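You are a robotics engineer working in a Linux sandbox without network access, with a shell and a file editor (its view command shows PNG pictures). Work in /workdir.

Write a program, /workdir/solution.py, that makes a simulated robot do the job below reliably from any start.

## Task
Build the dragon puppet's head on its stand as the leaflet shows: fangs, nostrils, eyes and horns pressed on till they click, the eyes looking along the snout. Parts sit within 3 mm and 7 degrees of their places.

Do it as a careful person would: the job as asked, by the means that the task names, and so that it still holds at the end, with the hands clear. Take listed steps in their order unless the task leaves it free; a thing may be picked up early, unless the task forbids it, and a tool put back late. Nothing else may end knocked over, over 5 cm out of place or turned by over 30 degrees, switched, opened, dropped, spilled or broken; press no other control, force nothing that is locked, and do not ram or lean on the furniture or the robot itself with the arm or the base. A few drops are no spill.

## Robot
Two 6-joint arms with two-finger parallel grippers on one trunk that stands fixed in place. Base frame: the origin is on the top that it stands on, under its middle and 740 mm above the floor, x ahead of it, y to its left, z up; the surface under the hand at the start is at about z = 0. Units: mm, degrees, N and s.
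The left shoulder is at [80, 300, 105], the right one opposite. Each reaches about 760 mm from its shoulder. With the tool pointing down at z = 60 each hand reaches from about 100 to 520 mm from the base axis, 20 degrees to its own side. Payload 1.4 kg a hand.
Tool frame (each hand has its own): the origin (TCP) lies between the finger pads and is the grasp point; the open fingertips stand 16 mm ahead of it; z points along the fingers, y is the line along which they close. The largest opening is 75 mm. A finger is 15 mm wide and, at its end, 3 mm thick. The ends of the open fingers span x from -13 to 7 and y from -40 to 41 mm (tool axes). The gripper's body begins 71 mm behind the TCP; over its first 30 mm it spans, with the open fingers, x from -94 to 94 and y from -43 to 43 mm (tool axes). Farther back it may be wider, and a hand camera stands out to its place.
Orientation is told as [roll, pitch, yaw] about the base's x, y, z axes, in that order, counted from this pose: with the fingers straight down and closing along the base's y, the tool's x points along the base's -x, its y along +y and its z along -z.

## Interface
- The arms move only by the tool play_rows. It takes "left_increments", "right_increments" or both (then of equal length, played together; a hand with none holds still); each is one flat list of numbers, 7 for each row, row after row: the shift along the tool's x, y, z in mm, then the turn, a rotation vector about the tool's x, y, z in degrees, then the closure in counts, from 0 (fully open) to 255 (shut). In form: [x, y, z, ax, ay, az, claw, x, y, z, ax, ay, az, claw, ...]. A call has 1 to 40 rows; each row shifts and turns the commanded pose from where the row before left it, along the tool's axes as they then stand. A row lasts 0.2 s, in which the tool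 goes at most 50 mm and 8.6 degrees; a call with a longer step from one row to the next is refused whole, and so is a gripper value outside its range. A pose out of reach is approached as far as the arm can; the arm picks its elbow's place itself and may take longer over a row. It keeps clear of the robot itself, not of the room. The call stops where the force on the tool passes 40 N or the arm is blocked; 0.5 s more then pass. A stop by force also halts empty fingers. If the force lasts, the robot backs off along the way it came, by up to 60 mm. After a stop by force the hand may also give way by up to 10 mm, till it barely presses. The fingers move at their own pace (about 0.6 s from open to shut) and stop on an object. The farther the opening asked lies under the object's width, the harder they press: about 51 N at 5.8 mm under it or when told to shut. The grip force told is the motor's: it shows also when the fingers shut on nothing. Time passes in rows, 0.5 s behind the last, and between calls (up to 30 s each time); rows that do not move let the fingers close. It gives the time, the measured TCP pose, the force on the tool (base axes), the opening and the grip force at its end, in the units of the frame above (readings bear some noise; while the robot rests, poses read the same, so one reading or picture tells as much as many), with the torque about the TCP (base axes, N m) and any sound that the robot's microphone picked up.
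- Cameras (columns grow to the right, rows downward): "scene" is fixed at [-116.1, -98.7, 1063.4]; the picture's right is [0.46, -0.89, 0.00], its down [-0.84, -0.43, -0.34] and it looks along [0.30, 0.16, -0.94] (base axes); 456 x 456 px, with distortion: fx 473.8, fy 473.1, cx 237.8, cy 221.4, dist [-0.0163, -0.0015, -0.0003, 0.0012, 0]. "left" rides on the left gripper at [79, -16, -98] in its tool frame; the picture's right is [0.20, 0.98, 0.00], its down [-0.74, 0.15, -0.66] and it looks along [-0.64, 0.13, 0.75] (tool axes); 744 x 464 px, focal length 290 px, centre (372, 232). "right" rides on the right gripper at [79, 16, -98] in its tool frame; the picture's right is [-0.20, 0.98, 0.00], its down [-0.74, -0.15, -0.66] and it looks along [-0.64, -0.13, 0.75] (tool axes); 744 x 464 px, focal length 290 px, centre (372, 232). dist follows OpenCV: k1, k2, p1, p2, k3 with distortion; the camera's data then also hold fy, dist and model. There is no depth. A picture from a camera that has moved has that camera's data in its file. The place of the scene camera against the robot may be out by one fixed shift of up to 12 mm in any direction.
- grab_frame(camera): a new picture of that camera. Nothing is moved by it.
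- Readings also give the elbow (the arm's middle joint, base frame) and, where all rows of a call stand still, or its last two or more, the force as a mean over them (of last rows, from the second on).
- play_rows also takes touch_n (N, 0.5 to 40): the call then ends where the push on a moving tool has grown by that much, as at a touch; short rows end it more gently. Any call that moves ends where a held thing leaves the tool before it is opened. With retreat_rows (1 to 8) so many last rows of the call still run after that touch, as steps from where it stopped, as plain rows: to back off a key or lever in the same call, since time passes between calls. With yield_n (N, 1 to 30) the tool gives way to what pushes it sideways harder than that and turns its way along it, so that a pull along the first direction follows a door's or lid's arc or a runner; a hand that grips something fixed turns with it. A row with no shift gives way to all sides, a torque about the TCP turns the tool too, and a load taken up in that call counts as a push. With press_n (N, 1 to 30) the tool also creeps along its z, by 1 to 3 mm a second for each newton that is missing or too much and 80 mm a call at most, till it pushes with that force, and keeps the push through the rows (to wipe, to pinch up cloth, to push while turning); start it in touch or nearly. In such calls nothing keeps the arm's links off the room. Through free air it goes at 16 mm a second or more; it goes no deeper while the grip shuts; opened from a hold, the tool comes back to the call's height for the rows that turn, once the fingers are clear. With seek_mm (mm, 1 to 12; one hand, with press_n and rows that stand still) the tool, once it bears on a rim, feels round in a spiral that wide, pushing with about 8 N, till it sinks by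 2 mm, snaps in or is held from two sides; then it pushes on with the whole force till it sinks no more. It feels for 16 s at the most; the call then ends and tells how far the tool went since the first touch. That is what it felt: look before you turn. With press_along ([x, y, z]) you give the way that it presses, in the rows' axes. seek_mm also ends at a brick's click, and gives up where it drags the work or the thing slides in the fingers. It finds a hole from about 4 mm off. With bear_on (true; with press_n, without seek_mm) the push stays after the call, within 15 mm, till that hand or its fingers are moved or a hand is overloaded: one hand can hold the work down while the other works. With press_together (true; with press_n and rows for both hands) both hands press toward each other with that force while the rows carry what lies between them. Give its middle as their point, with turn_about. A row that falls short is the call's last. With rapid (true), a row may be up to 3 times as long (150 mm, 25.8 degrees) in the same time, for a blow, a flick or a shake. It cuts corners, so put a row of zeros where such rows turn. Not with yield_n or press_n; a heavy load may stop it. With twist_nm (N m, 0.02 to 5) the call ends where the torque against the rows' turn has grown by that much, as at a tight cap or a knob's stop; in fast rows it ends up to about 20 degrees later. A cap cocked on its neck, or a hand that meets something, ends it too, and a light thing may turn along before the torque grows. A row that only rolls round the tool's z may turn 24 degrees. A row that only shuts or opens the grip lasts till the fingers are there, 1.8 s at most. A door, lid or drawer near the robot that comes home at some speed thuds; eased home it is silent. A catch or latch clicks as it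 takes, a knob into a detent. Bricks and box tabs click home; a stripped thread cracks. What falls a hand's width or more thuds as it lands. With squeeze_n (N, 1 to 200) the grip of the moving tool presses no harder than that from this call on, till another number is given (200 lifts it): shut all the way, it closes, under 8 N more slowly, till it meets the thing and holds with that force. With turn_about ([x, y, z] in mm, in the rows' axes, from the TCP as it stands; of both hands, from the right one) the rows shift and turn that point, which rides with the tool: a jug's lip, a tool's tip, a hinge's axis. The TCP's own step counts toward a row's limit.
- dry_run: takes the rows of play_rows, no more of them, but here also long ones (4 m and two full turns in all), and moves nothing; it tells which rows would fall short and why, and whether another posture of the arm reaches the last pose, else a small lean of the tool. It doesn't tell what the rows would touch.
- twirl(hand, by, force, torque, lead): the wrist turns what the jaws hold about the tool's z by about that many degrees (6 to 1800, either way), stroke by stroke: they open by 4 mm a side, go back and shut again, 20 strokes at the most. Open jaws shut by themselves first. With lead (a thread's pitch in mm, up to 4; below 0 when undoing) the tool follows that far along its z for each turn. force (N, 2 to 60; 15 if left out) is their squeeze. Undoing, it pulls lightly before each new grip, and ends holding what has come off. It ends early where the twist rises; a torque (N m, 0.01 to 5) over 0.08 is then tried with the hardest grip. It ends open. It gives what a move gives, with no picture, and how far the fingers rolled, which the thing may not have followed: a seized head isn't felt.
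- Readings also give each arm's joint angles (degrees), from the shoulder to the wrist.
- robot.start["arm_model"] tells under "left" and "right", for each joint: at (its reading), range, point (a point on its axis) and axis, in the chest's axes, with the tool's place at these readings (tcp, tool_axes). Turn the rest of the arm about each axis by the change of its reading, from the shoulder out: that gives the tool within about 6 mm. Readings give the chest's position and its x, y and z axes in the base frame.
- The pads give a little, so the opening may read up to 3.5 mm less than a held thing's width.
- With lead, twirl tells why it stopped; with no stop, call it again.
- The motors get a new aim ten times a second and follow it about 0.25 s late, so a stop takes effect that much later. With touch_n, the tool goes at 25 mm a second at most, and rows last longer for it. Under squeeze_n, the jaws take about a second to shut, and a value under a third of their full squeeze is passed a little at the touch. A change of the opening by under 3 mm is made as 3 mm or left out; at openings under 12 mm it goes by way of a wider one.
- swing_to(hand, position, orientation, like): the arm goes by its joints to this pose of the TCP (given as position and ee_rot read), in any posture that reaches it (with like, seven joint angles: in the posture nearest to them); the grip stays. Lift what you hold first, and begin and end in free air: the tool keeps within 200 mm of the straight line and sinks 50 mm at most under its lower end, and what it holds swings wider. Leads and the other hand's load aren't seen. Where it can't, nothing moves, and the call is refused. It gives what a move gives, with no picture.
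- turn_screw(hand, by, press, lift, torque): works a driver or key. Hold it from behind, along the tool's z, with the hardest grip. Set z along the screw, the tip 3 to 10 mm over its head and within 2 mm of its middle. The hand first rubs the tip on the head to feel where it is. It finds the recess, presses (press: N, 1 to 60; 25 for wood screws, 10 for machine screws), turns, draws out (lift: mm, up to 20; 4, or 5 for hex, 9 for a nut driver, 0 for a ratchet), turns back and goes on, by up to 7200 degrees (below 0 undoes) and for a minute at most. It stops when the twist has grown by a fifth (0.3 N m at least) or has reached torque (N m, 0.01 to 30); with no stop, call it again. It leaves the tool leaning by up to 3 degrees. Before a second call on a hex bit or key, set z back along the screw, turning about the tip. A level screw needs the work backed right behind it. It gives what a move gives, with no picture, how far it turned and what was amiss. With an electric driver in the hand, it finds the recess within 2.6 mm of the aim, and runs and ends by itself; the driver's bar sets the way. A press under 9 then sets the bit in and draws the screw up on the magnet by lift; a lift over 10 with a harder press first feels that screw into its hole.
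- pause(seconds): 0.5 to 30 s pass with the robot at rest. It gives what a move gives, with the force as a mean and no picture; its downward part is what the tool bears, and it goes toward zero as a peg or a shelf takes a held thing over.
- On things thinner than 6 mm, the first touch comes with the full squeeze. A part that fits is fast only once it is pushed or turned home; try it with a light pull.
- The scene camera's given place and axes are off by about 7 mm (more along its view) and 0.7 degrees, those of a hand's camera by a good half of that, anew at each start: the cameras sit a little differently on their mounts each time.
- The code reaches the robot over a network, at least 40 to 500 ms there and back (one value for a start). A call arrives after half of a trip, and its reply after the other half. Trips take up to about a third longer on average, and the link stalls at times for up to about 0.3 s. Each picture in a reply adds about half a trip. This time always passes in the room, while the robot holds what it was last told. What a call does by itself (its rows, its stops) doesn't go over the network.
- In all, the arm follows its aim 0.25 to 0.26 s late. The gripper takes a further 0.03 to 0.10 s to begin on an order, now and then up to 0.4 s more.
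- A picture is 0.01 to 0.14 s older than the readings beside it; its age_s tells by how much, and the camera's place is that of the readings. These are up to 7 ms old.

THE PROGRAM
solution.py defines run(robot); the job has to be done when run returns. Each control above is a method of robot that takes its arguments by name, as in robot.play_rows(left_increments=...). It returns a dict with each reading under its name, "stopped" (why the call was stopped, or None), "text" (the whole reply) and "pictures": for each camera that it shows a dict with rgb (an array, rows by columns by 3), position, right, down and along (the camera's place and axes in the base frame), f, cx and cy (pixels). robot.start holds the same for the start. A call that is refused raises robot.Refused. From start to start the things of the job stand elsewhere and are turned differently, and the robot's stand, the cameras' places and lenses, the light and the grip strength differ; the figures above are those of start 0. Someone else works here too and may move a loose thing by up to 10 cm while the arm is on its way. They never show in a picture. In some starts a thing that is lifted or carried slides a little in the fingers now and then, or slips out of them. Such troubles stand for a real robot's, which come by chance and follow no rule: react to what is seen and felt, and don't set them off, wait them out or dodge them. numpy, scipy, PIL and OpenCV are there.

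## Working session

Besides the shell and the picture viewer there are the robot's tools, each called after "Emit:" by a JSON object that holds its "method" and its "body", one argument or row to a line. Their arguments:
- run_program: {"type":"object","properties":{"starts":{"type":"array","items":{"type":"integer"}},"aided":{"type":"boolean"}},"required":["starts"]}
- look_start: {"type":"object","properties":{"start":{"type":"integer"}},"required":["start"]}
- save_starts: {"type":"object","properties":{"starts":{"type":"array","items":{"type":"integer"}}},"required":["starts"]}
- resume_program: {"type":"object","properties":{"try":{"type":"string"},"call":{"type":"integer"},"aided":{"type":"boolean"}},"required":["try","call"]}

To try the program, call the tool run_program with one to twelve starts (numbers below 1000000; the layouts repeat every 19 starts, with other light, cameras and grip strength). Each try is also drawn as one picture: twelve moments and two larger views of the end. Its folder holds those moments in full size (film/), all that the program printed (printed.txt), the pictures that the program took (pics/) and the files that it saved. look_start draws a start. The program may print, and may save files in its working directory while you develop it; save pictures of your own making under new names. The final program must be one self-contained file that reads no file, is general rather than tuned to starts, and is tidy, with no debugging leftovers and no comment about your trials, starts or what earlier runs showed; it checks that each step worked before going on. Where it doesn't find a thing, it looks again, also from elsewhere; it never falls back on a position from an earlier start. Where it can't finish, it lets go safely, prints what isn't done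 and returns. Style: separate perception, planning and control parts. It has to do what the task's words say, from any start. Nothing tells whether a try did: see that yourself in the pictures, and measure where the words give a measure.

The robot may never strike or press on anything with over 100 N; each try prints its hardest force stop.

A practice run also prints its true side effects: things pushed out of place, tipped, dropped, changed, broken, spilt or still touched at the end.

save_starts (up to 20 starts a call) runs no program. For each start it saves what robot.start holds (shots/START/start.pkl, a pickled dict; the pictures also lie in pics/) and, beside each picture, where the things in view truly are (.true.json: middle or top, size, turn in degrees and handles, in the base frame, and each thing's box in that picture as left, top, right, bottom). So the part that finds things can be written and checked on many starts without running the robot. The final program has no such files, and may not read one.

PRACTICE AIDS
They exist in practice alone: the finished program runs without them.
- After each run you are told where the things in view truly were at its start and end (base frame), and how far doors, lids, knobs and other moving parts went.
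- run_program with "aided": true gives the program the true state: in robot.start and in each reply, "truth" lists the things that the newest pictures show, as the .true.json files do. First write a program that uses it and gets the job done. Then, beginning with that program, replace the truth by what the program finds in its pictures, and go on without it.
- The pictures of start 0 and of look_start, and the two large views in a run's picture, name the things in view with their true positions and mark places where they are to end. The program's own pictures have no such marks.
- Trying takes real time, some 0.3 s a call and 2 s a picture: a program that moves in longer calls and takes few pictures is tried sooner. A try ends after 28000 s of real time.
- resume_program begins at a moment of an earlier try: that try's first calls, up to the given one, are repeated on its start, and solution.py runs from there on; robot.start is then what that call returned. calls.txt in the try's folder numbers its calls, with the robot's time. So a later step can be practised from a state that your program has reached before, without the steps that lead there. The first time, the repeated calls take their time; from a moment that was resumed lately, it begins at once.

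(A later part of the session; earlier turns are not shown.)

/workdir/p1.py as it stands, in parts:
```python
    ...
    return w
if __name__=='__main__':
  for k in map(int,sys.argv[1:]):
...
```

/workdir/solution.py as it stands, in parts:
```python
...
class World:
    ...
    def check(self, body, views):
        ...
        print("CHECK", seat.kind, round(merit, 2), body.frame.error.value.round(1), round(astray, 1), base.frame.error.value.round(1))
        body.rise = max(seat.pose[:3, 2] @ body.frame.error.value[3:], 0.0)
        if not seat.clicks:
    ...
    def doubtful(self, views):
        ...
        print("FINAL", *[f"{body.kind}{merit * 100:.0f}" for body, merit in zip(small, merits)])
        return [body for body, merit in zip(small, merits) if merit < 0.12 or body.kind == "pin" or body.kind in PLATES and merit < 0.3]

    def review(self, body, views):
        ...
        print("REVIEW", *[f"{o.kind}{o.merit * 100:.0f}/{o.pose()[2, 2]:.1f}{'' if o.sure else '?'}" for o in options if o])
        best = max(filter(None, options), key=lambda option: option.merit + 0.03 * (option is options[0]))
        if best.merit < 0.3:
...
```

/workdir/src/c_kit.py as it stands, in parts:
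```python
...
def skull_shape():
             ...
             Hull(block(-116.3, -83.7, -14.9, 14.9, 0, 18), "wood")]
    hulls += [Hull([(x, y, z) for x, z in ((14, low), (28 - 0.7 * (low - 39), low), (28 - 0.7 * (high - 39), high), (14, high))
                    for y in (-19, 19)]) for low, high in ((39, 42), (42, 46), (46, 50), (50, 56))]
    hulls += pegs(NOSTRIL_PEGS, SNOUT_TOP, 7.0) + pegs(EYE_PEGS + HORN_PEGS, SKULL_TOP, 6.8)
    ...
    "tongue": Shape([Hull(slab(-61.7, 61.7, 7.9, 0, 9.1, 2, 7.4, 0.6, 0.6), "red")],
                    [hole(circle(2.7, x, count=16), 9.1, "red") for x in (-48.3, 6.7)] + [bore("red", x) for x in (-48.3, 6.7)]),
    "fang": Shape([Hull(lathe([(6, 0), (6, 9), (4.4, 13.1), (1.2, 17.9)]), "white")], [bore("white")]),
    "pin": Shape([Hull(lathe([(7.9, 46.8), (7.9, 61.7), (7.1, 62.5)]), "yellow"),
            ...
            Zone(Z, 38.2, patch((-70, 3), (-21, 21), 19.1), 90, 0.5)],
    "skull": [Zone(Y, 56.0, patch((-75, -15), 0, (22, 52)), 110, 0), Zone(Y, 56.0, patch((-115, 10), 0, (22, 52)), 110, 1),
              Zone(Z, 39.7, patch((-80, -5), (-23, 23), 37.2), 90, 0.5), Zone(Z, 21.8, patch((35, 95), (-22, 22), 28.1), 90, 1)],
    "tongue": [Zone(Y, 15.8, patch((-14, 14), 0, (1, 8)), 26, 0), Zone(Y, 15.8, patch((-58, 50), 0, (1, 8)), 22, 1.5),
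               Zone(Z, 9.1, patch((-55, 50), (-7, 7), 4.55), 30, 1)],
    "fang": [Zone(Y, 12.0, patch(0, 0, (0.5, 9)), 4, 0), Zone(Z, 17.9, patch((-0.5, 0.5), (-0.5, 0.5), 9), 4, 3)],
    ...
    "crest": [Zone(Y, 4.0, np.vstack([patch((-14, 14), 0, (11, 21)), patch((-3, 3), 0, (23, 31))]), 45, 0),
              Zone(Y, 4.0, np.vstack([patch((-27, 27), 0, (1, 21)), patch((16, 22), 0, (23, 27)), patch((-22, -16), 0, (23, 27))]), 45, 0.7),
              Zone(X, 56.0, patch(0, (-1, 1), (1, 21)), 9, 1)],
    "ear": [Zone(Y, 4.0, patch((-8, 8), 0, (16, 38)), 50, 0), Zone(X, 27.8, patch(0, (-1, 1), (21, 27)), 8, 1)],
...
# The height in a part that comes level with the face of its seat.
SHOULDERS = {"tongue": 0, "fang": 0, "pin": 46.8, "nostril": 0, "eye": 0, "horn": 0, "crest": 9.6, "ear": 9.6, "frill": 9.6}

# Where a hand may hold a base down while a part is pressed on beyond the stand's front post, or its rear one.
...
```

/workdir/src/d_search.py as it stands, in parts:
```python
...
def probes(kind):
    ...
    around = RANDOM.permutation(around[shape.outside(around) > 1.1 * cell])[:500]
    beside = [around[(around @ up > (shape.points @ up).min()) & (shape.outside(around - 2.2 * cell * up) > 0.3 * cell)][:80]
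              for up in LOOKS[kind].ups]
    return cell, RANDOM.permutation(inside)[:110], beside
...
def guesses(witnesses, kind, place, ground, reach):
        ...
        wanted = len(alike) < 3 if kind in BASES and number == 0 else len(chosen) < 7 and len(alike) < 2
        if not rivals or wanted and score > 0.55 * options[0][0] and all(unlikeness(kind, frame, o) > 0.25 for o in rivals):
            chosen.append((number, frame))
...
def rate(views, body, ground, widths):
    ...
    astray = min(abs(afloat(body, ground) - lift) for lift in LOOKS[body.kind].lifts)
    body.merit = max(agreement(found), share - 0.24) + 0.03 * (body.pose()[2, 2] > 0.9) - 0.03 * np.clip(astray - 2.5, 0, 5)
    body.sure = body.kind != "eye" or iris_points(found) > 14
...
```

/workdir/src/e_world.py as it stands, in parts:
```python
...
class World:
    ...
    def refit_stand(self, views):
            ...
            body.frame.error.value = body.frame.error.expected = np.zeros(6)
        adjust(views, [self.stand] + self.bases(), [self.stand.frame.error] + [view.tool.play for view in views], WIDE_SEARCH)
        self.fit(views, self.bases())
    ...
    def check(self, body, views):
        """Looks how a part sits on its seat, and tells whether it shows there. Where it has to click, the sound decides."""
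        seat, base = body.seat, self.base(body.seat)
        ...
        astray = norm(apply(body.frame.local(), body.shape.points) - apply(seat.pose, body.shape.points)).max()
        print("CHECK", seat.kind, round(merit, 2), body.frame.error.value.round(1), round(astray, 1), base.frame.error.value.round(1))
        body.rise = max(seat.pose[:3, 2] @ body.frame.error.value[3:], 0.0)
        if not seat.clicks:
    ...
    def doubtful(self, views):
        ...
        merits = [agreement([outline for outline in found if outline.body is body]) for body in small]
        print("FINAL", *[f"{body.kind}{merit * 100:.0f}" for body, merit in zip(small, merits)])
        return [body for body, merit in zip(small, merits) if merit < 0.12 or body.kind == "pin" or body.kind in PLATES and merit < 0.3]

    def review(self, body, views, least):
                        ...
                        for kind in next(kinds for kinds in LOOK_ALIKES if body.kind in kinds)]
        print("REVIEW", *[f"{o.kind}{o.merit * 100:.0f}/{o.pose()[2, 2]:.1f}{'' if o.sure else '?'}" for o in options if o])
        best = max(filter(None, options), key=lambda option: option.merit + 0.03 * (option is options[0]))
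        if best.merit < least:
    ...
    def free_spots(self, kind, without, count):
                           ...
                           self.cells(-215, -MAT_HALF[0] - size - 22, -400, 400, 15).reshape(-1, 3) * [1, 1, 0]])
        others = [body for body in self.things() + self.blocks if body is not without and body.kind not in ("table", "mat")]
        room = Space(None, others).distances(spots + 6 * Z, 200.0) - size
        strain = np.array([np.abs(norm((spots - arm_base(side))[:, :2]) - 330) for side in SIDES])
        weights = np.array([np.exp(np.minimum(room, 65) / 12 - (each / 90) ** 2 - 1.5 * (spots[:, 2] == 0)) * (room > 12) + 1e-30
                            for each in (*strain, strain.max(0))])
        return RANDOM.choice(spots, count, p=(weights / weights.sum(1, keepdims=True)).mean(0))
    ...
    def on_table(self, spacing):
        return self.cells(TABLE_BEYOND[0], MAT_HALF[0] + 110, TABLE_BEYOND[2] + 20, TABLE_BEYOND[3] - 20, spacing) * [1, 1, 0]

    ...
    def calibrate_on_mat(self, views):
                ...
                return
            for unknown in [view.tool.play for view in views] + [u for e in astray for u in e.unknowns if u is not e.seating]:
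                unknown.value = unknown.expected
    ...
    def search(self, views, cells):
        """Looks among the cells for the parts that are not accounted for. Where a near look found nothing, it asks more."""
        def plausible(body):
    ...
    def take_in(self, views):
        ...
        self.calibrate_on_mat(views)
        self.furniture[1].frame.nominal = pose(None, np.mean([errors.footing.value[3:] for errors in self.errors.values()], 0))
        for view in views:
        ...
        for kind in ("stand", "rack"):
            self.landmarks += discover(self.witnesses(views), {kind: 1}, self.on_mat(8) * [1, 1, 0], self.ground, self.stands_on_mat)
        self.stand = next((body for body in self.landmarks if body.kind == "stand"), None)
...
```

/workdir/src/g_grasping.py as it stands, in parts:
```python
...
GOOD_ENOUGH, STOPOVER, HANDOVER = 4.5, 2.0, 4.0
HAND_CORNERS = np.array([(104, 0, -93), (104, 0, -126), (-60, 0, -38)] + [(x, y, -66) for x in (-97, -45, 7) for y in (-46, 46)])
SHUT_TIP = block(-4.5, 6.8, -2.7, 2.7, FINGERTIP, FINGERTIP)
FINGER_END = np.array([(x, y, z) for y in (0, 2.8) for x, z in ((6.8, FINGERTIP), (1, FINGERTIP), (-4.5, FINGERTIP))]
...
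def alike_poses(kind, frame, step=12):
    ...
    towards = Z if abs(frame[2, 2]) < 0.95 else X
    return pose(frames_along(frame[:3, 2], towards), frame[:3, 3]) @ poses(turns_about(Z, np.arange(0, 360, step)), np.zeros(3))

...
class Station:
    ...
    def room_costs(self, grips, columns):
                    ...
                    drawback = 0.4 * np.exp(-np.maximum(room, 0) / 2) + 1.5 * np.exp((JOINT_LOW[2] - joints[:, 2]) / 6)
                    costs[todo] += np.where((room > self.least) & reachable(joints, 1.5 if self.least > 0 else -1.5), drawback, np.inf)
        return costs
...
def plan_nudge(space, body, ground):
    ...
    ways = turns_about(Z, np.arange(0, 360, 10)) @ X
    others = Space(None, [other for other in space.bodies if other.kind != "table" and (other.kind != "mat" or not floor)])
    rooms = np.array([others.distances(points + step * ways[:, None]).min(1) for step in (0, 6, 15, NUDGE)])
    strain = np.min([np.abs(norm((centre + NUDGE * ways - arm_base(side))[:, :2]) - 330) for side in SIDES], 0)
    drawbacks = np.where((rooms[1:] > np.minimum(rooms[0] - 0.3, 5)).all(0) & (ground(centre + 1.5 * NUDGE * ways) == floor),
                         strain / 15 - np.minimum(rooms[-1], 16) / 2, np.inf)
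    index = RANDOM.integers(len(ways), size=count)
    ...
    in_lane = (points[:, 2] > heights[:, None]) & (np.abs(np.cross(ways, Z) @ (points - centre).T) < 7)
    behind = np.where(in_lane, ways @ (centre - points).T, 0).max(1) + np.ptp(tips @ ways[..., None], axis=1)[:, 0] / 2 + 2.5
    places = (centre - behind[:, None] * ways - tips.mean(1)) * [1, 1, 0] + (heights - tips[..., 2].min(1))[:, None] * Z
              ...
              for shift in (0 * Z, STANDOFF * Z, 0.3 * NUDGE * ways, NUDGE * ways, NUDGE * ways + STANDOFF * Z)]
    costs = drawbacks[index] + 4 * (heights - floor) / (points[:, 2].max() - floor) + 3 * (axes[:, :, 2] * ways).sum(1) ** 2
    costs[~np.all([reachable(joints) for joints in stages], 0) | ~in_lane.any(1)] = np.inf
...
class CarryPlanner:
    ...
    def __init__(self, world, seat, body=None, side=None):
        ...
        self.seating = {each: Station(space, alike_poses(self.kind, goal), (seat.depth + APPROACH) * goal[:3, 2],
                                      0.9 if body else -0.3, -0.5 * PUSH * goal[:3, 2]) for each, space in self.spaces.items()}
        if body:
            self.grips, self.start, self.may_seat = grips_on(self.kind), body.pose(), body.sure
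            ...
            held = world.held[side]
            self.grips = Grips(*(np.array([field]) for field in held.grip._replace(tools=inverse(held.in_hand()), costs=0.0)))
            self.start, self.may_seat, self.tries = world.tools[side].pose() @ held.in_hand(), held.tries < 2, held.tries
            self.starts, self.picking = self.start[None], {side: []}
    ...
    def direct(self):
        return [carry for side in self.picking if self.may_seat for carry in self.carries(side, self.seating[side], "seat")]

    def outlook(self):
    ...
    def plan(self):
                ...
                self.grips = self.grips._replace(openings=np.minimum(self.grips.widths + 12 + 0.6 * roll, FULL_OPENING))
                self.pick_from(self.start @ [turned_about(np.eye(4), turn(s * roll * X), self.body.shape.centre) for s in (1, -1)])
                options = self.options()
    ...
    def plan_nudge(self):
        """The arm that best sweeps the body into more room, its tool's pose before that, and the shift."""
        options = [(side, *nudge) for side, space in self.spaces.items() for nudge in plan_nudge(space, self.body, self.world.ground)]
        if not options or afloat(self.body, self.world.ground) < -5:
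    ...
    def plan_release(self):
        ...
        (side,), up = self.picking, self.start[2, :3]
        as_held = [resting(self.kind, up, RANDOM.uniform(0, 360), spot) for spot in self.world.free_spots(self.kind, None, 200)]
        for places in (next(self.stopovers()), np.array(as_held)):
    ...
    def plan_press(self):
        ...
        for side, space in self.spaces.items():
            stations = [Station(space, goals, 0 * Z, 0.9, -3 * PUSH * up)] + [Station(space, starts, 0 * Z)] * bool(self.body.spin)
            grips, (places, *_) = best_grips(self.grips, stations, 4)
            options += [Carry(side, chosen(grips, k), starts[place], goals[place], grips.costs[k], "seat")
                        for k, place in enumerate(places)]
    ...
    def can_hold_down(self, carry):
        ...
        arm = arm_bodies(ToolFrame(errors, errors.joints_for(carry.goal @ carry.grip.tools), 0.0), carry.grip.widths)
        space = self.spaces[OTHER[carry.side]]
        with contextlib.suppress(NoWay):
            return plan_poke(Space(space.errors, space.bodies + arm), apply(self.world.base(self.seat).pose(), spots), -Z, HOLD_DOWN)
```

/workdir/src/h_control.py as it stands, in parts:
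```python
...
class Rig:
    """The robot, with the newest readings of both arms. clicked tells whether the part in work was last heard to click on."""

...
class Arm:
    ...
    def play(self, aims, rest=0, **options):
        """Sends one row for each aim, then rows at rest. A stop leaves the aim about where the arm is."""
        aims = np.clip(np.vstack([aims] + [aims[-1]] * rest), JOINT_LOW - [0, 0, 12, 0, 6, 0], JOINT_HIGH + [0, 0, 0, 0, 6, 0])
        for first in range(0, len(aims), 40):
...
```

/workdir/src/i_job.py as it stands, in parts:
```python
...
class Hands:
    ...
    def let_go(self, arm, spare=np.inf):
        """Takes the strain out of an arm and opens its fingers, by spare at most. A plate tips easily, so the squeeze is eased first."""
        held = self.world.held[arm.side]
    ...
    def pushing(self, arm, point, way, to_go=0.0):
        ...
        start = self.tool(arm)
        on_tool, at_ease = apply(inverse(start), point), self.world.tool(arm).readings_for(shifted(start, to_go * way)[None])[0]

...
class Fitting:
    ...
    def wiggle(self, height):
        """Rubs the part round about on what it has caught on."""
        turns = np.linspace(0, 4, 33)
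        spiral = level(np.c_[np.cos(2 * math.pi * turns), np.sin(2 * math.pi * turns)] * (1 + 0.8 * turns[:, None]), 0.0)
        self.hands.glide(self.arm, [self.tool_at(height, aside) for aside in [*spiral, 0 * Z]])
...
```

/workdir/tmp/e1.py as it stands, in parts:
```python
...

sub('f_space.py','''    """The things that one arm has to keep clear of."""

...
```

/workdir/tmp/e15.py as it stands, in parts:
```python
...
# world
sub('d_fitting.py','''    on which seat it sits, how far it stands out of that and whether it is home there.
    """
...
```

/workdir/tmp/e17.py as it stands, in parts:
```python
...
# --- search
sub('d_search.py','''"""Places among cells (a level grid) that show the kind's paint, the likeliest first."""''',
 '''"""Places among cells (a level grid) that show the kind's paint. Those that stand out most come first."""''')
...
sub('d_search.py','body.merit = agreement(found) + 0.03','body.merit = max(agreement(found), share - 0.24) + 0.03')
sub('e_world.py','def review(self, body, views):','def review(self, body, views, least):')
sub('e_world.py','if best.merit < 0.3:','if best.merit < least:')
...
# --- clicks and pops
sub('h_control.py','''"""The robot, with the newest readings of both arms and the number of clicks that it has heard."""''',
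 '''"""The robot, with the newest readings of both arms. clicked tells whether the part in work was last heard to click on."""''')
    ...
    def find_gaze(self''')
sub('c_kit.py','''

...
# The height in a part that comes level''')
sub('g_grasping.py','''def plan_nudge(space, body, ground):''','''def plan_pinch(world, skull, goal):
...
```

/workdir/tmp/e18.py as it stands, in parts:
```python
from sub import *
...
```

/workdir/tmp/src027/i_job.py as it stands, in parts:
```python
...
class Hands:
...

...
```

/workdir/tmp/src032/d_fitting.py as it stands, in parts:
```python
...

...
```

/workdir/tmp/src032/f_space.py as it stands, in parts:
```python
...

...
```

```bash
cd /workdir && cp -r src tmp/src033pre && cat > tmp/e19.py <<'EOF'
from sub import *
K='c_kit.py'
sub(K,'''    hulls += [Hull([(x, y, z) for x, z in ((14, low), (28 - 0.7 * (low - 39), low), (28 - 0.7 * (high - 39), high), (14, high))
                    for y in (-19, 19)]) for low, high in ((39, 42), (42, 46), (46, 50), (50, 56))]''',
'''    hulls += [Hull([(x, y, z) for z in heights for x in (14, 28 - 0.7 * (z - 39)) for y in (-19, 19)])
              for heights in ((39, 42), (42, 46), (46, 50), (50, 56))]''')
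sub(K,'''for x in (-48.3, 6.7)] + [bore("red", x) for x in (-48.3, 6.7)]),''','''for x in (-48.3, 6.7)]
                    + [bore("red", x) for x in (-48.3, 6.7)]),''')
sub(K,'''(22, 52)), 110, 0), Zone(Y, 56.0, patch((-115, 10), 0, (22, 52)), 110, 1),
              Zone(Z, 39.7, patch((-80, -5), (-23, 23), 37.2), 90, 0.5), Zone(Z''','''(22, 52)), 110, 0),
              Zone(Y, 56.0, patch((-115, 10), 0, (22, 52)), 110, 1),
              Zone(Z, 39.7, patch((-80, -5), (-23, 23), 37.2), 90, 0.5),
              Zone(Z''')
sub(K,'''patch((16, 22), 0, (23, 27)), patch((-22, -16), 0, (23, 27))]), 45, 0.7),''','''patch((16, 22), 0, (23, 27)),
                                      patch((-22, -16), 0, (23, 27))]), 45, 0.7),''')
sub(K,'''}
SNOUT = ''','''}

# Where the skull's snout is pinched to swing it into line.
SNOUT = ''')
sub(K,'''"horn": 0, "crest": 9.6, "ear": 9.6, "frill": 9.6}''','''"horn": 0,
             "crest": 9.6, "ear": 9.6, "frill": 9.6}''')
F='d_fitting.py'
sub(F,'''        return true_joints - self.bend(*self.loading(true_joints - self.offsets.value - self.sag.value * weight_torques(self.side, true_joints), headings))''',
'''        roughly = true_joints - self.offsets.value - self.sag.value * weight_torques(self.side, true_joints)
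        return true_joints - self.bend(*self.loading(roughly, headings))''')
sub(F,'''        own = next((k for k, (shape, other) in enumerate(placed) if shape is body.shape and np.array_equal(other, frame)), None)
        shown = ~hidden(camera[:3, 3], np.vstack([lifted + aside, lifted - aside]), placed, own, np.tile(owner, 2)).reshape(2, -1).any(0)''',
'''        own = next((k for k, (shape, other) in enumerate(placed)
                    if shape is body.shape and np.array_equal(other, frame)), None)
        both_sides = np.vstack([lifted + aside, lifted - aside])
        shown = ~hidden(camera[:3, 3], both_sides, placed, own, np.tile(owner, 2)).reshape(2, -1).any(0)''')
sub(F,'''        self.offsets = steps[best + two] + np.clip(0.5 * (low - high) / np.minimum(low - 2 * mid + high, -1e-6), -0.6, 0.6)''',
'''        peak = 0.5 * (low - high) / np.minimum(low - 2 * mid + high, -1e-6)
        self.offsets = steps[best + two] + np.clip(peak, -0.6, 0.6)''')
S='d_search.py'
sub(S,'''    beside = [around[(around @ up > (shape.points @ up).min()) & (shape.outside(around - 2.2 * cell * up) > 0.3 * cell)][:80]
              for up in LOOKS[kind].ups]''','''    beside = [around[(around @ up > (shape.points @ up).min())
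                     & (shape.outside(around - 2.2 * cell * up) > 0.3 * cell)][:80] for up in LOOKS[kind].ups]''')
sub(S,'''        if not rivals or wanted and score > 0.55 * options[0][0] and all(unlikeness(kind, frame, o) > 0.25 for o in rivals):''',
'''        promising = wanted and score > 0.55 * options[0][0]
        if not rivals or promising and all(unlikeness(kind, frame, other) > 0.25 for other in rivals):''')
sub(S,'''    body.merit = max(agreement(found), share - 0.24) + 0.03 * (body.pose()[2, 2] > 0.9) - 0.03 * np.clip(astray - 2.5, 0, 5)''',
'''    likely = (body.pose()[2, 2] > 0.9) - np.clip(astray - 2.5, 0, 5)
    body.merit = max(agreement(found), share - 0.24) + 0.03 * likely''')
W='e_world.py'
sub(W,'''        adjust(views, [self.stand] + self.bases(), [self.stand.frame.error] + [view.tool.play for view in views], WIDE_SEARCH)''',
'''        unknowns = [self.stand.frame.error] + [view.tool.play for view in views]
        adjust(views, [self.stand] + self.bases(), unknowns, WIDE_SEARCH)''')
sub(W,'''Looks how a part sits on its seat, and tells whether it shows there. Where it has to click, the sound decides.''','''Looks how a part sits, and tells whether it shows on its seat. Where it has to click, the sound decides.''')
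sub(W,'''        print("CHECK", seat.kind, round(merit, 2), body.frame.error.value.round(1), round(astray, 1), base.frame.error.value.round(1))\n''','')
sub(W,'''        print("FINAL", *[f"{body.kind}{merit * 100:.0f}" for body, merit in zip(small, merits)])\n''','')
sub(W,'''        print("REVIEW", *[f"{o.kind}{o.merit * 100:.0f}/{o.pose()[2, 2]:.1f}{'' if o.sure else '?'}" for o in options if o])\n''','')
sub(W,'''zip(small, merits) if merit < 0.12 or''','''zip(small, merits)
                if merit < 0.12 or''')
sub(W,'''        others = [body for body in self.things() + self.blocks if body is not without and body.kind not in ("table", "mat")]''',
'''        others = [body for body in self.things() + self.blocks
                  if body is not without and body.kind not in ("table", "mat")]''')
sub(W,'''        weights = np.array([np.exp(np.minimum(room, 65) / 12 - (each / 90) ** 2 - 1.5 * (spots[:, 2] == 0)) * (room > 12) + 1e-30
                            for each in (*strain, strain.max(0))])''',
'''        appeal = np.minimum(room, 65) / 12 - 1.5 * (spots[:, 2] == 0)
        weights = np.exp(appeal - (np.array([*strain, strain.max(0)]) / 90) ** 2) * (room > 12) + 1e-30''')
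sub(W,'''        return self.cells(TABLE_BEYOND[0], MAT_HALF[0] + 110, TABLE_BEYOND[2] + 20, TABLE_BEYOND[3] - 20, spacing) * [1, 1, 0]''',
'''        near, _, right, left = TABLE_BEYOND
        return self.cells(near, MAT_HALF[0] + 110, right + 20, left - 20, spacing) * [1, 1, 0]''')
sub(W,'''            for unknown in [view.tool.play for view in views] + [u for e in astray for u in e.unknowns if u is not e.seating]:''',
'''            spoilt = [unknown for errors in astray for unknown in errors.unknowns if unknown is not errors.seating]
            for unknown in spoilt + [view.tool.play for view in views]:''')
sub(W,'''Looks among the cells for the parts that are not accounted for. Where a near look found nothing, it asks more.''','''Looks among the cells for the missing parts. Where a near look has found nothing, it asks more of them.''')
sub(W,'''        self.furniture[1].frame.nominal = pose(None, np.mean([errors.footing.value[3:] for errors in self.errors.values()], 0))''',
'''        footings = [errors.footing.value[3:] for errors in self.errors.values()]
        self.furniture[1].frame.nominal = pose(None, np.mean(footings, 0))''')
sub(W,'''            self.landmarks += discover(self.witnesses(views), {kind: 1}, self.on_mat(8) * [1, 1, 0], self.ground, self.stands_on_mat)''',
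'''            cells = self.on_mat(8) * [1, 1, 0]
            self.landmarks += discover(self.witnesses(views), {kind: 1}, cells, self.ground, self.stands_on_mat)''')
P='f_space.py'
sub(P,'''    return (local[..., 2] > 40) & (np.abs(across) < 1.2) & (down > -0.74) & (down < np.maximum(-0.2, np.abs(across) - 0.62))''',
'''    framed = (local[..., 2] > 40) & (np.abs(across) < 1.2) & (down > -0.74)
    return framed & (down < np.maximum(-0.2, np.abs(across) - 0.62))''')
sub(P,'''    worth = in_open_view(cameras, cells) * (unit(sight)[..., 2] > 0.5) * np.clip(2.6 - 1.6 * norm(sight) / distances[1], 0, 1)''',
'''    nearness = np.clip(2.6 - 1.6 * norm(sight) / distances[1], 0, 1)
    worth = in_open_view(cameras, cells) * (unit(sight)[..., 2] > 0.5) * nearness''')
sub(P,'''        gains.append(gain(View(BLANK, 290.0, (372, 232), Frame(camera)), placed + [(body.shape, body.pose()) for body in hand]))''',
'''        view = View(BLANK, 290.0, (372, 232), Frame(camera))
        gains.append(gain(view, placed + [(body.shape, body.pose()) for body in hand]))''')
G='g_grasping.py'
sub(G,'''(-60, 0, -38)] + [(x, y, -66)''','''(-60, 0, -38)]
                        + [(x, y, -66)''')
sub(G,'''    return pose(frames_along(frame[:3, 2], towards), frame[:3, 3]) @ poses(turns_about(Z, np.arange(0, 360, step)), np.zeros(3))''',
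'''    spins = poses(turns_about(Z, np.arange(0, 360, step)), np.zeros(3))
    return pose(frames_along(frame[:3, 2], towards), frame[:3, 3]) @ spins''')
sub(G,'''                    costs[todo] += np.where((room > self.least) & reachable(joints, 1.5 if self.least > 0 else -1.5), drawback, np.inf)''',
'''                    possible = (room > self.least) & reachable(joints, 1.5 if self.least > 0 else -1.5)
                    costs[todo] += np.where(possible, drawback, np.inf)''')
sub(G,'''    others = Space(None, [other for other in space.bodies if other.kind != "table" and (other.kind != "mat" or not floor)])''',
'''    beneath = ("table", "mat") if floor else ("table",)
    others = Space(None, [other for other in space.bodies if other.kind not in beneath])''')
sub(G,'''    drawbacks = np.where((rooms[1:] > np.minimum(rooms[0] - 0.3, 5)).all(0) & (ground(centre + 1.5 * NUDGE * ways) == floor),
                         strain / 15 - np.minimum(rooms[-1], 16) / 2, np.inf)''',
'''    free = (rooms[1:] > np.minimum(rooms[0] - 0.3, 5)).all(0) & (ground(centre + 1.5 * NUDGE * ways) == floor)
    drawbacks = np.where(free, strain / 15 - np.minimum(rooms[-1], 16) / 2, np.inf)''')
sub(G,'''    behind = np.where(in_lane, ways @ (centre - points).T, 0).max(1) + np.ptp(tips @ ways[..., None], axis=1)[:, 0] / 2 + 2.5''',
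'''    thickness = np.ptp(tips @ ways[..., None], axis=1)[:, 0]
    behind = np.where(in_lane, ways @ (centre - points).T, 0).max(1) + thickness / 2 + 2.5''')
sub(G,'''    costs = drawbacks[index] + 4 * (heights - floor) / (points[:, 2].max() - floor) + 3 * (axes[:, :, 2] * ways).sum(1) ** 2''',
'''    tipping = (heights - floor) / (points[:, 2].max() - floor)
    costs = drawbacks[index] + 4 * tipping + 3 * (axes[:, :, 2] * ways).sum(1) ** 2''')
sub(G,'''-0.5 * PUSH * goal[:3, 2]) for each, space in self.spaces.items()}''','''-0.5 * PUSH * goal[:3, 2])
                        for each, space in self.spaces.items()}''')
sub(G,'''            self.grips = Grips(*(np.array([field]) for field in held.grip._replace(tools=inverse(held.in_hand()), costs=0.0)))
            self.start, self.may_seat, self.tries = world.tools[side].pose() @ held.in_hand(), held.tries < 2, held.tries''',
'''            grip = held.grip._replace(tools=inverse(held.in_hand()), costs=0.0)
            self.grips, self.start = Grips(*map(np.array, zip(grip))), world.tools[side].pose() @ held.in_hand()
            self.may_seat, self.tries = held.tries < 2, held.tries''')
sub(G,'''        return [carry for side in self.picking if self.may_seat for carry in self.carries(side, self.seating[side], "seat")]''',
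'''        return [carry for side in self.picking if self.may_seat
                for carry in self.carries(side, self.seating[side], "seat")]''')
sub(G,'''                self.pick_from(self.start @ [turned_about(np.eye(4), turn(s * roll * X), self.body.shape.centre) for s in (1, -1)])''',
'''                rolls = [turned_about(np.eye(4), turn(s * roll * X), self.body.shape.centre) for s in (1, -1)]
                self.pick_from(self.start @ rolls)''')
sub(G,'''in self.spaces.items() for nudge in plan_nudge(''','''in self.spaces.items()
                   for nudge in plan_nudge(''')
sub(G,'''        as_held = [resting(self.kind, up, RANDOM.uniform(0, 360), spot) for spot in self.world.free_spots(self.kind, None, 200)]''',
'''        spots = self.world.free_spots(self.kind, None, 200)
        as_held = [resting(self.kind, up, RANDOM.uniform(0, 360), spot) for spot in spots]''')
sub(G,'''            stations = [Station(space, goals, 0 * Z, 0.9, -3 * PUSH * up)] + [Station(space, starts, 0 * Z)] * bool(self.body.spin)''',
'''            stations = [Station(space, goals, 0 * Z, 0.9, -3 * PUSH * up)]
            if self.body.spin:
                stations.append(Station(space, starts, 0 * Z))''')
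sub(G,'''        space = self.spaces[OTHER[carry.side]]
        with contextlib.suppress(NoWay):
            return plan_poke(Space(space.errors, space.bodies + arm), apply(self.world.base(self.seat).pose(), spots), -Z, HOLD_DOWN)''',
'''        space, spots = self.spaces[OTHER[carry.side]], apply(self.world.base(self.seat).pose(), spots)
        with contextlib.suppress(NoWay):
            return plan_poke(Space(space.errors, space.bodies + arm), spots, -Z, HOLD_DOWN)''')
H='h_control.py'
sub(H,'''The robot, with the newest readings of both arms. clicked tells whether the part in work was last heard to click on.''','''The robot, with the newest readings of both arms. clicked tells whether the part in work has clicked on.''')
sub(H,'''        aims = np.clip(np.vstack([aims] + [aims[-1]] * rest), JOINT_LOW - [0, 0, 12, 0, 6, 0], JOINT_HIGH + [0, 0, 0, 0, 6, 0])''',
'''        aims = np.vstack([aims] + [aims[-1]] * rest)
        aims = np.clip(aims, JOINT_LOW - [0, 0, 12, 0, 6, 0], JOINT_HIGH + [0, 0, 0, 0, 6, 0])''')
J='i_job.py'
sub(J,'''Takes the strain out of an arm and opens its fingers, by spare at most. A plate tips easily, so the squeeze is eased first.''','''Relaxes an arm and opens its fingers, by spare at most. A plate tips easily, so it is let go gently.''')
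sub(J,'''        on_tool, at_ease = apply(inverse(start), point), self.world.tool(arm).readings_for(shifted(start, to_go * way)[None])[0]''',
'''        on_tool = apply(inverse(start), point)
        at_ease = self.world.tool(arm).readings_for(shifted(start, to_go * way)[None])[0]''')
EOF
PYTHONPATH=.:$PYTHONPATH python3 tmp/e19.py && awk 'length>120 {print FILENAME":"FNR":"$0}' src/*.py | cut -c5-
```

```text
c_kit.py:96:    spikes = [((46.3, 58.2)[k % 2] * math.cos(k * math.pi / 14), 13.2 + (46.3, 58.2)[k % 2] * math.sin(k * math.pi / 14))
d_fitting.py:195:        return cv2.remap(self.image, maps, None, cv2.INTER_LINEAR, borderMode=cv2.BORDER_REPLICATE).reshape(shape + (3,))
d_search.py:119:            options.append((score[index].max(), number, pose(rotations[index], middle - rotations[index] @ shape.centre)))
d_search.py:196:        score += ((likeness(tints, "iris") - 0.5 * likeness(tints, "white")) * facing * view.frames(pixels, depth)).sum(1)
e_world.py:137:        self.pedestals = {side: Body("arm", PEDESTAL, Frame(pose(None, arm_base(side) * [1, 1, 0]), parent=errors.ground))
e_world.py:227:        self.loose, self.built = ([other for other in bodies if other is not body] for bodies in (self.loose, self.built))
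e_world.py:447:            astray = [errors for errors in arms if agreement([o for o in found if o.view.tool.errors is errors]) < least]
f_space.py:71:            near = np.nonzero((columns[2] < high[index, 2]) & (columns[1] > low[index, 1]) & (columns[1] < high[index, 1])
g_grasping.py:299:        postures[side] = [spaces[side].errors.joints_for(parts @ grip.tools @ pose(None, -back * Z)) for back in (0, 45)]
g_grasping.py:407:        for more, wanted in ((self.by_way_of_ground, GOOD_ENOUGH), (self.from_hand_to_hand, GOOD_ENOUGH + HANDOVER + 2)):
g_grasping.py:409:                options += [carry._replace(cost=0.8 * carry.cost + 0.6) for side in self.picking for carry in more(side)]
h_control.py:178:            if self.strain() > 0 or norm((goal - now)[:3, 3] * [1, 1, 0.5]) < within and gap(now, goal)[1] < 0.3 + within:
h_control.py:186:        """Aims beyond a posture, so that the soft joints push. Its rows are long enough to be told of if they are cut."""
i_job.py:47:                return arm.follow(high_path(self.space(arm), arm.joints, goal, arm.opening, self.load(arm), room + more))
i_job.py:123:            return shifted(body.pose() @ as_if, max(world.settling(body), -0.5) * Z) @ grip.tools @ pose(None, -back * Z)
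i_job.py:222:            arm.push(arm.joints, pushing_aims(self.world.tool(arm).chain(), apply(self.tool(arm), on_tool), force * way))
i_job.py:277:        return self.clicked() or -3.5 < self.height() < min(self.seat.depth - 1.5, 8) and norm(self.offset()[:2, 3]) < 3.5
i_job.py:315:        spiral = level(np.c_[np.cos(2 * math.pi * turns), np.sin(2 * math.pi * turns)] * (1 + 0.8 * turns[:, None]), 0.0)
```

```bash
cd /workdir && sed -n 94,99p src/c_kit.py; sed -n 193,195p src/d_fitting.py; sed -n 116,120p src/d_search.py; sed -n 194,197p src/d_search.py; sed -n 70,73p src/f_space.py; sed -n 297,300p src/g_grasping.py; sed -n 404,411p src/g_grasping.py; grep -n 'def plan_pinch' -A22 src/g_grasping.py
```

```text
def frill_shape():
    spikes = [((46.3, 58.2)[k % 2] * math.cos(k * math.pi / 14), 13.2 + (46.3, 58.2)[k % 2] * math.sin(k * math.pi / 14))
              for k in range(1, 8)]
    return plate([(17.9, 0), (17.9, 11.8)] + spikes, "scarlet",
                 [rectangle(-17, 17, 0, 20), mirrored([(17, 13), (54, 26), (43, 48), (24, 63), (0, 68)])])
            return np.zeros(shape + (3,), np.float32)
        maps = pixels.reshape(-1, shape[-1], 2).astype(np.float32)
        return cv2.remap(self.image, maps, None, cv2.INTER_LINEAR, borderMode=cv2.BORDER_REPLICATE).reshape(shape + (3,))
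        score = np.where(filled > 0.4, filled - 0.7 * spilt, 0)
        for index in np.nonzero(score.max(1) > 0)[0]:
            middle = middles[score[index].argmax()]
            options.append((score[index].max(), number, pose(rotations[index], middle - rotations[index] @ shape.centre)))
    options.sort(key=lambda option: -option[0])
        facing = (unit(points - apply(body.pose(), EYE_MIDDLE)) * unit(view.eye() - points)).sum(-1) > 0.25
        tints = tint(view.colours(pixels))
        score += ((likeness(tints, "iris") - 0.5 * likeness(tints, "white")) * facing * view.frames(pixels, depth)).sum(1)
    return loose_body("eye", spun[score.argmax()])
        for index in np.nonzero((low < columns.max(1)).all(1) & (high > columns.min(1)).all(1))[0]:
            near = np.nonzero((columns[2] < high[index, 2]) & (columns[1] > low[index, 1]) & (columns[1] < high[index, 1])
                              & (columns[0] > low[index, 0]) & (columns[0] < high[index, 0]))[0]
            if len(near):
    costs, postures = middles[:, 2] / 150, {}
    for side, grip in grips.items():
        postures[side] = [spaces[side].errors.joints_for(parts @ grip.tools @ pose(None, -back * Z)) for back in (0, 45)]
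        margin = np.min([joint_margin(joints) for joints in postures[side]], 0)

    def options(self):
        options = self.direct()
        for more, wanted in ((self.by_way_of_ground, GOOD_ENOUGH), (self.from_hand_to_hand, GOOD_ENOUGH + HANDOVER + 2)):
            if min((carry.cost for carry in options), default=np.inf) > wanted:
                options += [carry._replace(cost=0.8 * carry.cost + 0.6) for side in self.picking for carry in more(side)]
        return options

196:def plan_pinch(world, skull, goal):
197-    """The arm and the grip that best pinch the snout of a skull that lies about at goal."""
198-    grips = grips_in("skull", SNOUT, 4000)
199-    grips = grips._replace(openings=grips.widths + 20, costs=grips.costs + 3 * (1 + grips.tools[:, 2, 2]))
200-    options = []
201-    for side in SIDES:
202-        best = best_grips(grips, [Station(world.space(side, without=[skull]), goal[None], 0 * Z, 3.0)])[0]
203-        options += [(cost, side, chosen(best, 0)) for cost in best.costs]
204-    if not options:
205-        raise Trouble("no way to get at the snout")
206-    return min(options, key=lambda option: option[0])[1:]
207-
208-
209-def plan_nudge(space, body, ground):
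210-    """A tool pose from which shut fingers can sweep a part into more room, their shift, and its cost."""
211-    count, centre = 3000, body.centre()
212-    points, floor = apply(body.pose(), body.shape.balls(2.0, 0.0)[:, :3]), ground(centre[None])[0]
213-    points = RANDOM.permutation(points)[:300]
214-    ways = turns_about(Z, np.arange(0, 360, 10)) @ X
215-    beneath = ("table", "mat") if floor else ("table",)
216-    others = Space(None, [other for other in space.bodies if other.kind not in beneath])
217-    rooms = np.array([others.distances(points + step * ways[:, None]).min(1) for step in (0, 6, 15, NUDGE)])
218-    strain = np.min([np.abs(norm((centre + NUDGE * ways - arm_base(side))[:, :2]) - 330) for side in SIDES], 0)
```

```bash
cd /workdir && cat > tmp/e20.py <<'EOF'
from sub import *
sub('c_kit.py','''    spikes = [((46.3, 58.2)[k % 2] * math.cos(k * math.pi / 14), 13.2 + (46.3, 58.2)[k % 2] * math.sin(k * math.pi / 14))
              for k in range(1, 8)]''','''    spikes = [(radius * math.cos(k * math.pi / 14), 13.2 + radius * math.sin(k * math.pi / 14))
              for k, radius in enumerate([58.2, 46.3] * 3 + [58.2], 1)]''')
sub('d_fitting.py','''        return cv2.remap(self.image, maps, None, cv2.INTER_LINEAR, borderMode=cv2.BORDER_REPLICATE).reshape(shape + (3,))''',
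'''        found = cv2.remap(self.image, maps, None, cv2.INTER_LINEAR, borderMode=cv2.BORDER_REPLICATE)
        return found.reshape(shape + (3,))''')
sub('d_search.py','''            middle = middles[score[index].argmax()]
            options.append((score[index].max(), number, pose(rotations[index], middle - rotations[index] @ shape.centre)))''',
'''            origin = middles[score[index].argmax()] - rotations[index] @ shape.centre
            options.append((score[index].max(), number, pose(rotations[index], origin)))''')
sub('d_search.py','''        tints = tint(view.colours(pixels))
        score += ((likeness(tints, "iris") - 0.5 * likeness(tints, "white")) * facing * view.frames(pixels, depth)).sum(1)''',
'''        tints, seen = tint(view.colours(pixels)), facing * view.frames(pixels, depth)
        score += ((likeness(tints, "iris") - 0.5 * likeness(tints, "white")) * seen).sum(1)''')
W='e_world.py'
sub(W,'''        self.pedestals = {side: Body("arm", PEDESTAL, Frame(pose(None, arm_base(side) * [1, 1, 0]), parent=errors.ground))
                          for side, errors in self.errors.items()}''','''        feet = {side: pose(None, arm_base(side) * [1, 1, 0]) for side in SIDES}
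        self.pedestals = {side: Body("arm", PEDESTAL, Frame(feet[side], parent=errors.ground))
                          for side, errors in self.errors.items()}''')
sub(W,'''        self.loose, self.built = ([other for other in bodies if other is not body] for bodies in (self.loose, self.built))''',
'''        self.loose = [other for other in self.loose if other is not body]
        self.built = [other for other in self.built if other is not body]''')
sub(W,'''            astray = [errors for errors in arms if agreement(''','''            astray = [errors for errors in arms
                      if agreement(''')
sub('f_space.py','''            near = np.nonzero((columns[2] < high[index, 2]) & (columns[1] > low[index, 1]) & (columns[1] < high[index, 1])
''','''            near = np.nonzero((columns[2] < high[index, 2])
                              & (columns[1] > low[index, 1]) & (columns[1] < high[index, 1])
''')
G='g_grasping.py'
sub(G,'''pose(None, -back * Z)) for back in (0, 45)]''','''pose(None, -back * Z))
                          for back in (0, 45)]''')
sub(G,'''        for more, wanted in ((self.by_way_of_ground, GOOD_ENOUGH), (self.from_hand_to_hand, GOOD_ENOUGH + HANDOVER + 2)):
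            if min((carry.cost for carry in options), default=np.inf) > wanted:
                options += [carry._replace(cost=0.8 * carry.cost + 0.6) for side in self.picking for carry in more(side)]''',
'''        for more, bother in ((self.by_way_of_ground, 0), (self.from_hand_to_hand, HANDOVER + 2)):
            if min((carry.cost for carry in options), default=np.inf) > GOOD_ENOUGH + bother:
                options += [carry._replace(cost=0.8 * carry.cost + 0.6)
                            for side in self.picking for carry in more(side)]''')
H='h_control.py'
sub(H,'''            if self.strain() > 0 or norm((goal - now)[:3, 3] * [1, 1, 0.5]) < within and gap(now, goal)[1] < 0.3 + within:''',
'''            there = norm((goal - now)[:3, 3] * [1, 1, 0.5]) < within and gap(now, goal)[1] < 0.3 + within
            if there or self.strain() > 0:''')
sub(H,'''Aims beyond a posture, so that the soft joints push. Its rows are long enough to be told of if they are cut.''','''Aims beyond a posture, so that the soft joints push. The rows are long enough for a cut to be told.''')
J='i_job.py'
sub(J,'''                return arm.follow(high_path(self.space(arm), arm.joints, goal, arm.opening, self.load(arm), room + more))''',
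'''                path = high_path(self.space(arm), arm.joints, goal, arm.opening, self.load(arm), room + more)
                return arm.follow(path)''')
sub(J,'''            return shifted(body.pose() @ as_if, max(world.settling(body), -0.5) * Z) @ grip.tools @ pose(None, -back * Z)''',
'''            part = shifted(body.pose() @ as_if, max(world.settling(body), -0.5) * Z)
            return part @ grip.tools @ pose(None, -back * Z)''')
sub(J,'''            arm.push(arm.joints, pushing_aims(self.world.tool(arm).chain(), apply(self.tool(arm), on_tool), force * way))''',
'''            chain = self.world.tool(arm).chain()
            arm.push(arm.joints, pushing_aims(chain, apply(self.tool(arm), on_tool), force * way))''')
sub(J,'''        return self.clicked() or -3.5 < self.height() < min(self.seat.depth - 1.5, 8) and norm(self.offset()[:2, 3]) < 3.5''',
'''        is_in = -3.5 < self.height() < min(self.seat.depth - 1.5, 8) and norm(self.offset()[:2, 3]) < 3.5
        return is_in or self.clicked()''')
sub(J,'''        turns = np.linspace(0, 4, 33)
        spiral = level(np.c_[np.cos(2 * math.pi * turns), np.sin(2 * math.pi * turns)] * (1 + 0.8 * turns[:, None]), 0.0)''',
'''        turns = np.linspace(0, 4, 33)
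        spiral = (1 + 0.8 * turns[:, None]) * (turns_about(Z, 360 * turns) @ X)''')
EOF
PYTHONPATH=.:$PYTHONPATH python3 tmp/e20.py && awk 'length>120 {print FILENAME":"FNR":"$0}' src/*.py; ./build.sh && python3 lint.py && cat > tmp/cmp.py <<'EOF'
import importlib.util,glob,numpy as np,sys
def load(d,n):
    src=''.join(open(f).read() for f in sorted(glob.glob(d+'/*.py'))); g={'__name__':n}; exec(compile(src,n,'exec'),g); return g
a=load('tmp/src033pre','a'); b=load('src','b')
for k in a['SHAPES']:
    pa,pb=a['SHAPES'][k].points,b['SHAPES'][k].points
    ok=pa.shape==pb.shape and np.allclose(np.sort(pa,0),np.sort(pb,0))
    if not ok: print(k,'differs')
t=np.linspace(0,4,33); print(np.abs(a['level'](np.c_[np.cos(2*np.pi*t),np.sin(2*np.pi*t)]*(1+.8*t[:,None]),0.)-(1+.8*t[:,None])*(b['turns_about'](b['Z'],360*t)@b['X'])).max())
EOF
OMP_NUM_THREADS=1 python3 tmp/cmp.py; cat tmp/h6.py; grep -n 'Grips = \|class Grip\|def chosen' -A3 src/g_grasping.py
```

```text
undefined set()
unused {'run', 'finger_shape'}
unused methods []
unused attrs set()
long lines 0
1.3665947619068468e-14
from rp import *
import re,time
for run in sys.argv[1:]:
    tr=open(f'runs/{run}/trace.txt').read(); m=list(re.finditer(r'\[(\d+)\] SWEPT (\d+)\nFINAL',tr))[0]; end,n=int(m[1]),int(m[2])
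    b=resume(run,glob.glob(f'runs/{run}/ck_*_end.bin')[0])[0]; w=b.world
    skull=next(x for x in w.built if x.kind=='skull'); goal=w.seat_pose(skull.seat); t=time.time()
    side,g=plan_pinch(w,skull,goal); T=goal@g.tools
    print(run,side,round(g.costs,1),g.tools[:3,3].round(),T[:3,2].round(2),round(time.time()-t,1))
20:Grips = collections.namedtuple("Grips", "tools widths openings costs")
21-# One carry: the arm, its grip, the part's pose before and after, its cost, whether it ends at
22-# the "seat", on the "ground" or in the other "hand", and the grip that the other hand then takes.
23-Carry = collections.namedtuple("Carry", "side grip start goal cost to onward", defaults=[None])
--
26:def chosen(grips, index):
27-    return Grips(*(field[index] for field in grips))
28-
29-
```

```bash
cd /workdir && cat > devsrc.py <<'EOF'
import glob,sys
def dev_source(d='src'):
    s=''.join(open(f).read() for f in sorted(glob.glob(d+'/*.py')))
    for mark,line in [
        ('        body.rise = max(seat.pose','        print("CHECK", seat.kind, round(merit, 2), body.frame.error.value.round(1), round(astray, 1), base.frame.error.value.round(1))\n'),
        ('        return [body for body, merit in zip(small, merits)','''        print("FINAL", *[f"{body.kind}{merit * 100:.0f}" for body, merit in zip(small, merits)])\n'''),
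        ('        best = max(filter(None, options), key=','''        print("REVIEW", *[f"{o.kind}{o.merit * 100:.0f}/{o.pose()[2, 2]:.1f}{'' if o.sure else '?'}" for o in options if o])\n''')]:
        assert s.count(mark)==1,mark
        s=s.replace(mark,line+mark)
    return s
if __name__=='__main__': sys.stdout.write(dev_source())
EOF
cat > build.sh <<'EOF'
#!/bin/sh
# usage: build.sh [tail [checkpoint.bin]]
if [ -z "$1" ]; then cat src/*.py > solution.py; else (python3 devsrc.py; cat devlog.py $1) > solution.py; fi
if [ -n "$2" ]; then echo "STATE='$(base64 -w0 $2)'" >> solution.py; fi
python3 -m py_compile solution.py
EOF
cat dv.py; cat rp.py; grep -l "h6\|Grips" tmp/*.py | head -3; cat p1.py | head -30
```

```text
import glob,pickle,sys,types
for f in sorted(glob.glob('src/*.py')): exec(compile(open(f).read(),f,'exec'))
from mont import *
np.set_printoptions(suppress=True,linewidth=190,precision=2)
NS=types.SimpleNamespace
def draw(view,found,s=2,crop=None):
    im=(255*(np.clip(view.image,0,255)/255.)**.7).astype(np.uint8)[:,:,::-1]; im=cv2.resize(im,None,fx=s,fy=s,interpolation=cv2.INTER_CUBIC)
    for o in found:
        if o.view is not view: continue
        px=view.project(apply(o.body.pose(),o.local))[0]
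        for u,t,a in zip(px,o.trust,o.agreeing()):
            cv2.circle(im,tuple(np.round((u+.5)*s*4-2).astype(int)),4 if s<3 else 5,(0,255,0) if a else (0,255,255) if t>0 else (0,0,255),-1,cv2.LINE_AA,2)
    if crop is not None:
        c,r=crop; im=cv2.getRectSubPix(im,(2*r*s,2*r*s),tuple(float(x) for x in (np.array(c)+.5)*s))
    return np.ascontiguousarray(im[::-1,::-1])
import time
"offline replay of a logged try"
from dv import *
exec(compile(open('devlog.py').read(),'devlog.py','exec'))
class Replay:
    class Refused(Exception): pass
    def __init__(s,run):
        s.dir=sorted(glob.glob(f'runs/{run}'))[-1]; s.log=pickle.load(open(s.dir+'/log.pkl','rb')); s.n=0
        s.end=max(int(f.split('ck_')[1].split('_')[0]) for f in glob.glob(s.dir+'/ck_*')); s.first=s.end-len(s.log)
        s.pics=sorted(glob.glob(s.dir+'/pics/*.png'),key=lambda f:int(f.split('/')[-1].split('_')[0])); grabs=[i for i,l in enumerate(s.log) if l[0]=='grab_frame']
        s.pic=dict(zip(grabs,s.pics[len(s.pics)-len(grabs):]))
    def reply(s,i):
        d=dict(s.log[i][2])
        if i in s.pic: d['pictures']={c:dict(p,rgb=cv2.imread(s.pic[i])[:,:,::-1]) for c,p in d['pictures'].items()}
        return d
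    def __getattr__(s,name):
        def g(**k):
            i=s.n-s.first
            if i>=len(s.log) or s.log[i][0]!=name: raise EOFError(f'replay diverged at {s.n}')
            s.n+=1; return s.reply(i)
        return g
def resume(run,ck):
    r=Replay(run); f=ck if '/' in str(ck) else glob.glob(f'{r.dir}/ck_{ck}_*')[0]; return load_state(open(f,'rb').read(),r)
def before(run,call):
    "the builder at the last checkpoint up to this call"
    f=max((f for f in glob.glob(f'runs/{run}/ck_*') if int(f.split('ck_')[1].split('_')[0])<=call),key=lambda f:int(f.split('ck_')[1].split('_')[0])); return resume(run,f)[0]
def views_in(b,lo,hi):
    "the views of calls lo..hi, from the builder's checkpoint on"
    r=b.rig.robot; out=[]
    for i in range(r.n-r.first,hi-r.first):
        if r.log[i][0]=='play_rows':
            for a in b.arms.values(): a.read(r.log[i][2])
        elif i+r.first+1>=lo and r.log[i][0]=='grab_frame':
            s=r.log[i][1]['camera']; out.append(b.world.hand_view(r.reply(i)['pictures'][s],b.arms[s],b.arms[OTHER[s]]))
    r.n=hi; return out
tmp/e17.py
tmp/e19.py
from dv import *
def world(k):
    w=World(pickle.load(open(f'shots/{k%19}/start.pkl','rb'))); w.place_mat(pickle.load(open(f'shots/{k%19}/start.pkl','rb'))['pictures']['scene']); d=pickle.load(open(f'tmp/w{k}.pkl','rb'))
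    for s,e in w.errors.items():
        for u,v in zip(e.unknowns,d['err'][s]): u.value=v
    w.mat.frame.nominal=d['mat']; w.unexplored=[]
    w.landmarks+=[loose_body(kd,p@pose(turn(180*Z)) if kd=='stand' and p[1,0]<0 else p@pose(turn(30*Y)) if kd=='leaflet' and p[2,2]>.95 else p) for kd,p in d['land']]; w.loose=[loose_body(kd,p) for kd,p in d['loose']]
    w.stand=[b for b in w.landmarks if b.kind=='stand'][0]
    w.blocks=[fixed('block',Shape([Hull(p)]),f) for p,f in d['blocks']]
    return w
if __name__=='__main__':
  for k in map(int,sys.argv[1:]):
    w=world(k); print('layout',k,'y',round(w.stand.centre()[1]),end=': '); T=time.time()
    for seat in SEATS:
        b=next((b for b in w.loose if b.kind==seat.kind),None)
        print(seat.kind[:3],end=''); hs=None
        for _ in range(6):
            if b is None: break
            t=time.time()
            try: c=(CarryPlanner(w,seat,side=hs) if hs else CarryPlanner(w,seat,b)).plan()
            except Trouble:
                try: sd,tl,sh=CarryPlanner(w,seat,b).plan_nudge(); print(f' NUDGE {sd[0]}',b.centre().round(),sh[:2].round(),end=''); b.frame=Frame(shifted(b.pose(),.9*sh)); continue
                except Trouble: print(' NONE',b.centre().round(),b.pose()[:3,2].round(1),end=''); break
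            print(f" {c.side[0]}{dict(seat='',ground='~',hand='>')[c.to]}{c.cost:.0f}",end='')
            if c.to=='seat':
                if hs: w.loose.append(b); w.held[hs]=None; hs=None
                if seat.clicks and (leverage(w.errors[c.side].chain_at(w.errors[c.side].joints_for(c.goal@c.grip.tools)),c.goal)>.55 or not CarryPlanner(w,seat,b).can_hold_down(c)):
                    w.loose.remove(b); b=w.set_on(seat)
                    try: c=CarryPlanner(w,seat,b).plan_press(); print(f"+{c.side[0]}{c.cost:.0f}",end='')
                    except Trouble: print('+NOPRESS',end='')
```

```bash
cd /workdir && export OMP_NUM_THREADS=1 OPENBLAS_NUM_THREADS=1 && cat > tmp/smoke.py <<'EOF'
from rp import *
run='032_start3'
r=Replay(run); r.n=0; r.start=pickle.load(open('shots/3/start.pkl','rb'))
b=Builder(r); t=time.time()
try:
    b.survey(); print('survey ok',r.n,dict(b.world.missing()),round(time.time()-t))
    b.mount(SEATS[0]); print('jaw',r.n)
    b.mount(SEATS[1]); print('tongue',r.n)
except EOFError as e: print(e)
b=before(run,700); w=b.world; w.silent_presses=0; b.rig.clicked=False
for seat in [s for s in SEATS if not w.done(s)][:4]:
    body=w.lying(seat.kind)[0]; p=CarryPlanner(w,seat,body)
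    try: c=p.plan(); print(seat.kind,c.side,c.to,round(c.cost,1))
    except NoGrip: print('nogrip'); continue
    if seat.kind!='skull':
        try: print(' nudge',p.plan_nudge()[2].round())
        except Trouble as t: print(t)
w.take(c.side,body,Held(body.kind,inverse(c.grip.tools),c.grip)); w.tool(b.arms[c.side])
p=CarryPlanner(w,seat,side=c.side); print(p.plan().to,p.plan_release().to)
w.held[c.side]=None
f=[x for x in w.built if x.kind=='fang'][-1]; f.rise=0; print(CarryPlanner(w,f.seat,f).plan_press().side)
EOF
PYTHONPATH=.:$PYTHONPATH timeout 550 python3 tmp/smoke.py 2>&1 | tail -20
```

```text
replay diverged at 55
Traceback (most recent call last):
  File "/workdir/tmp/smoke.py", line 12, in <module>
    body=w.lying(seat.kind)[0]; p=CarryPlanner(w,seat,body)
         ~~~~~~~~~~~~~~~~~~^^^
IndexError: list index out of range
```

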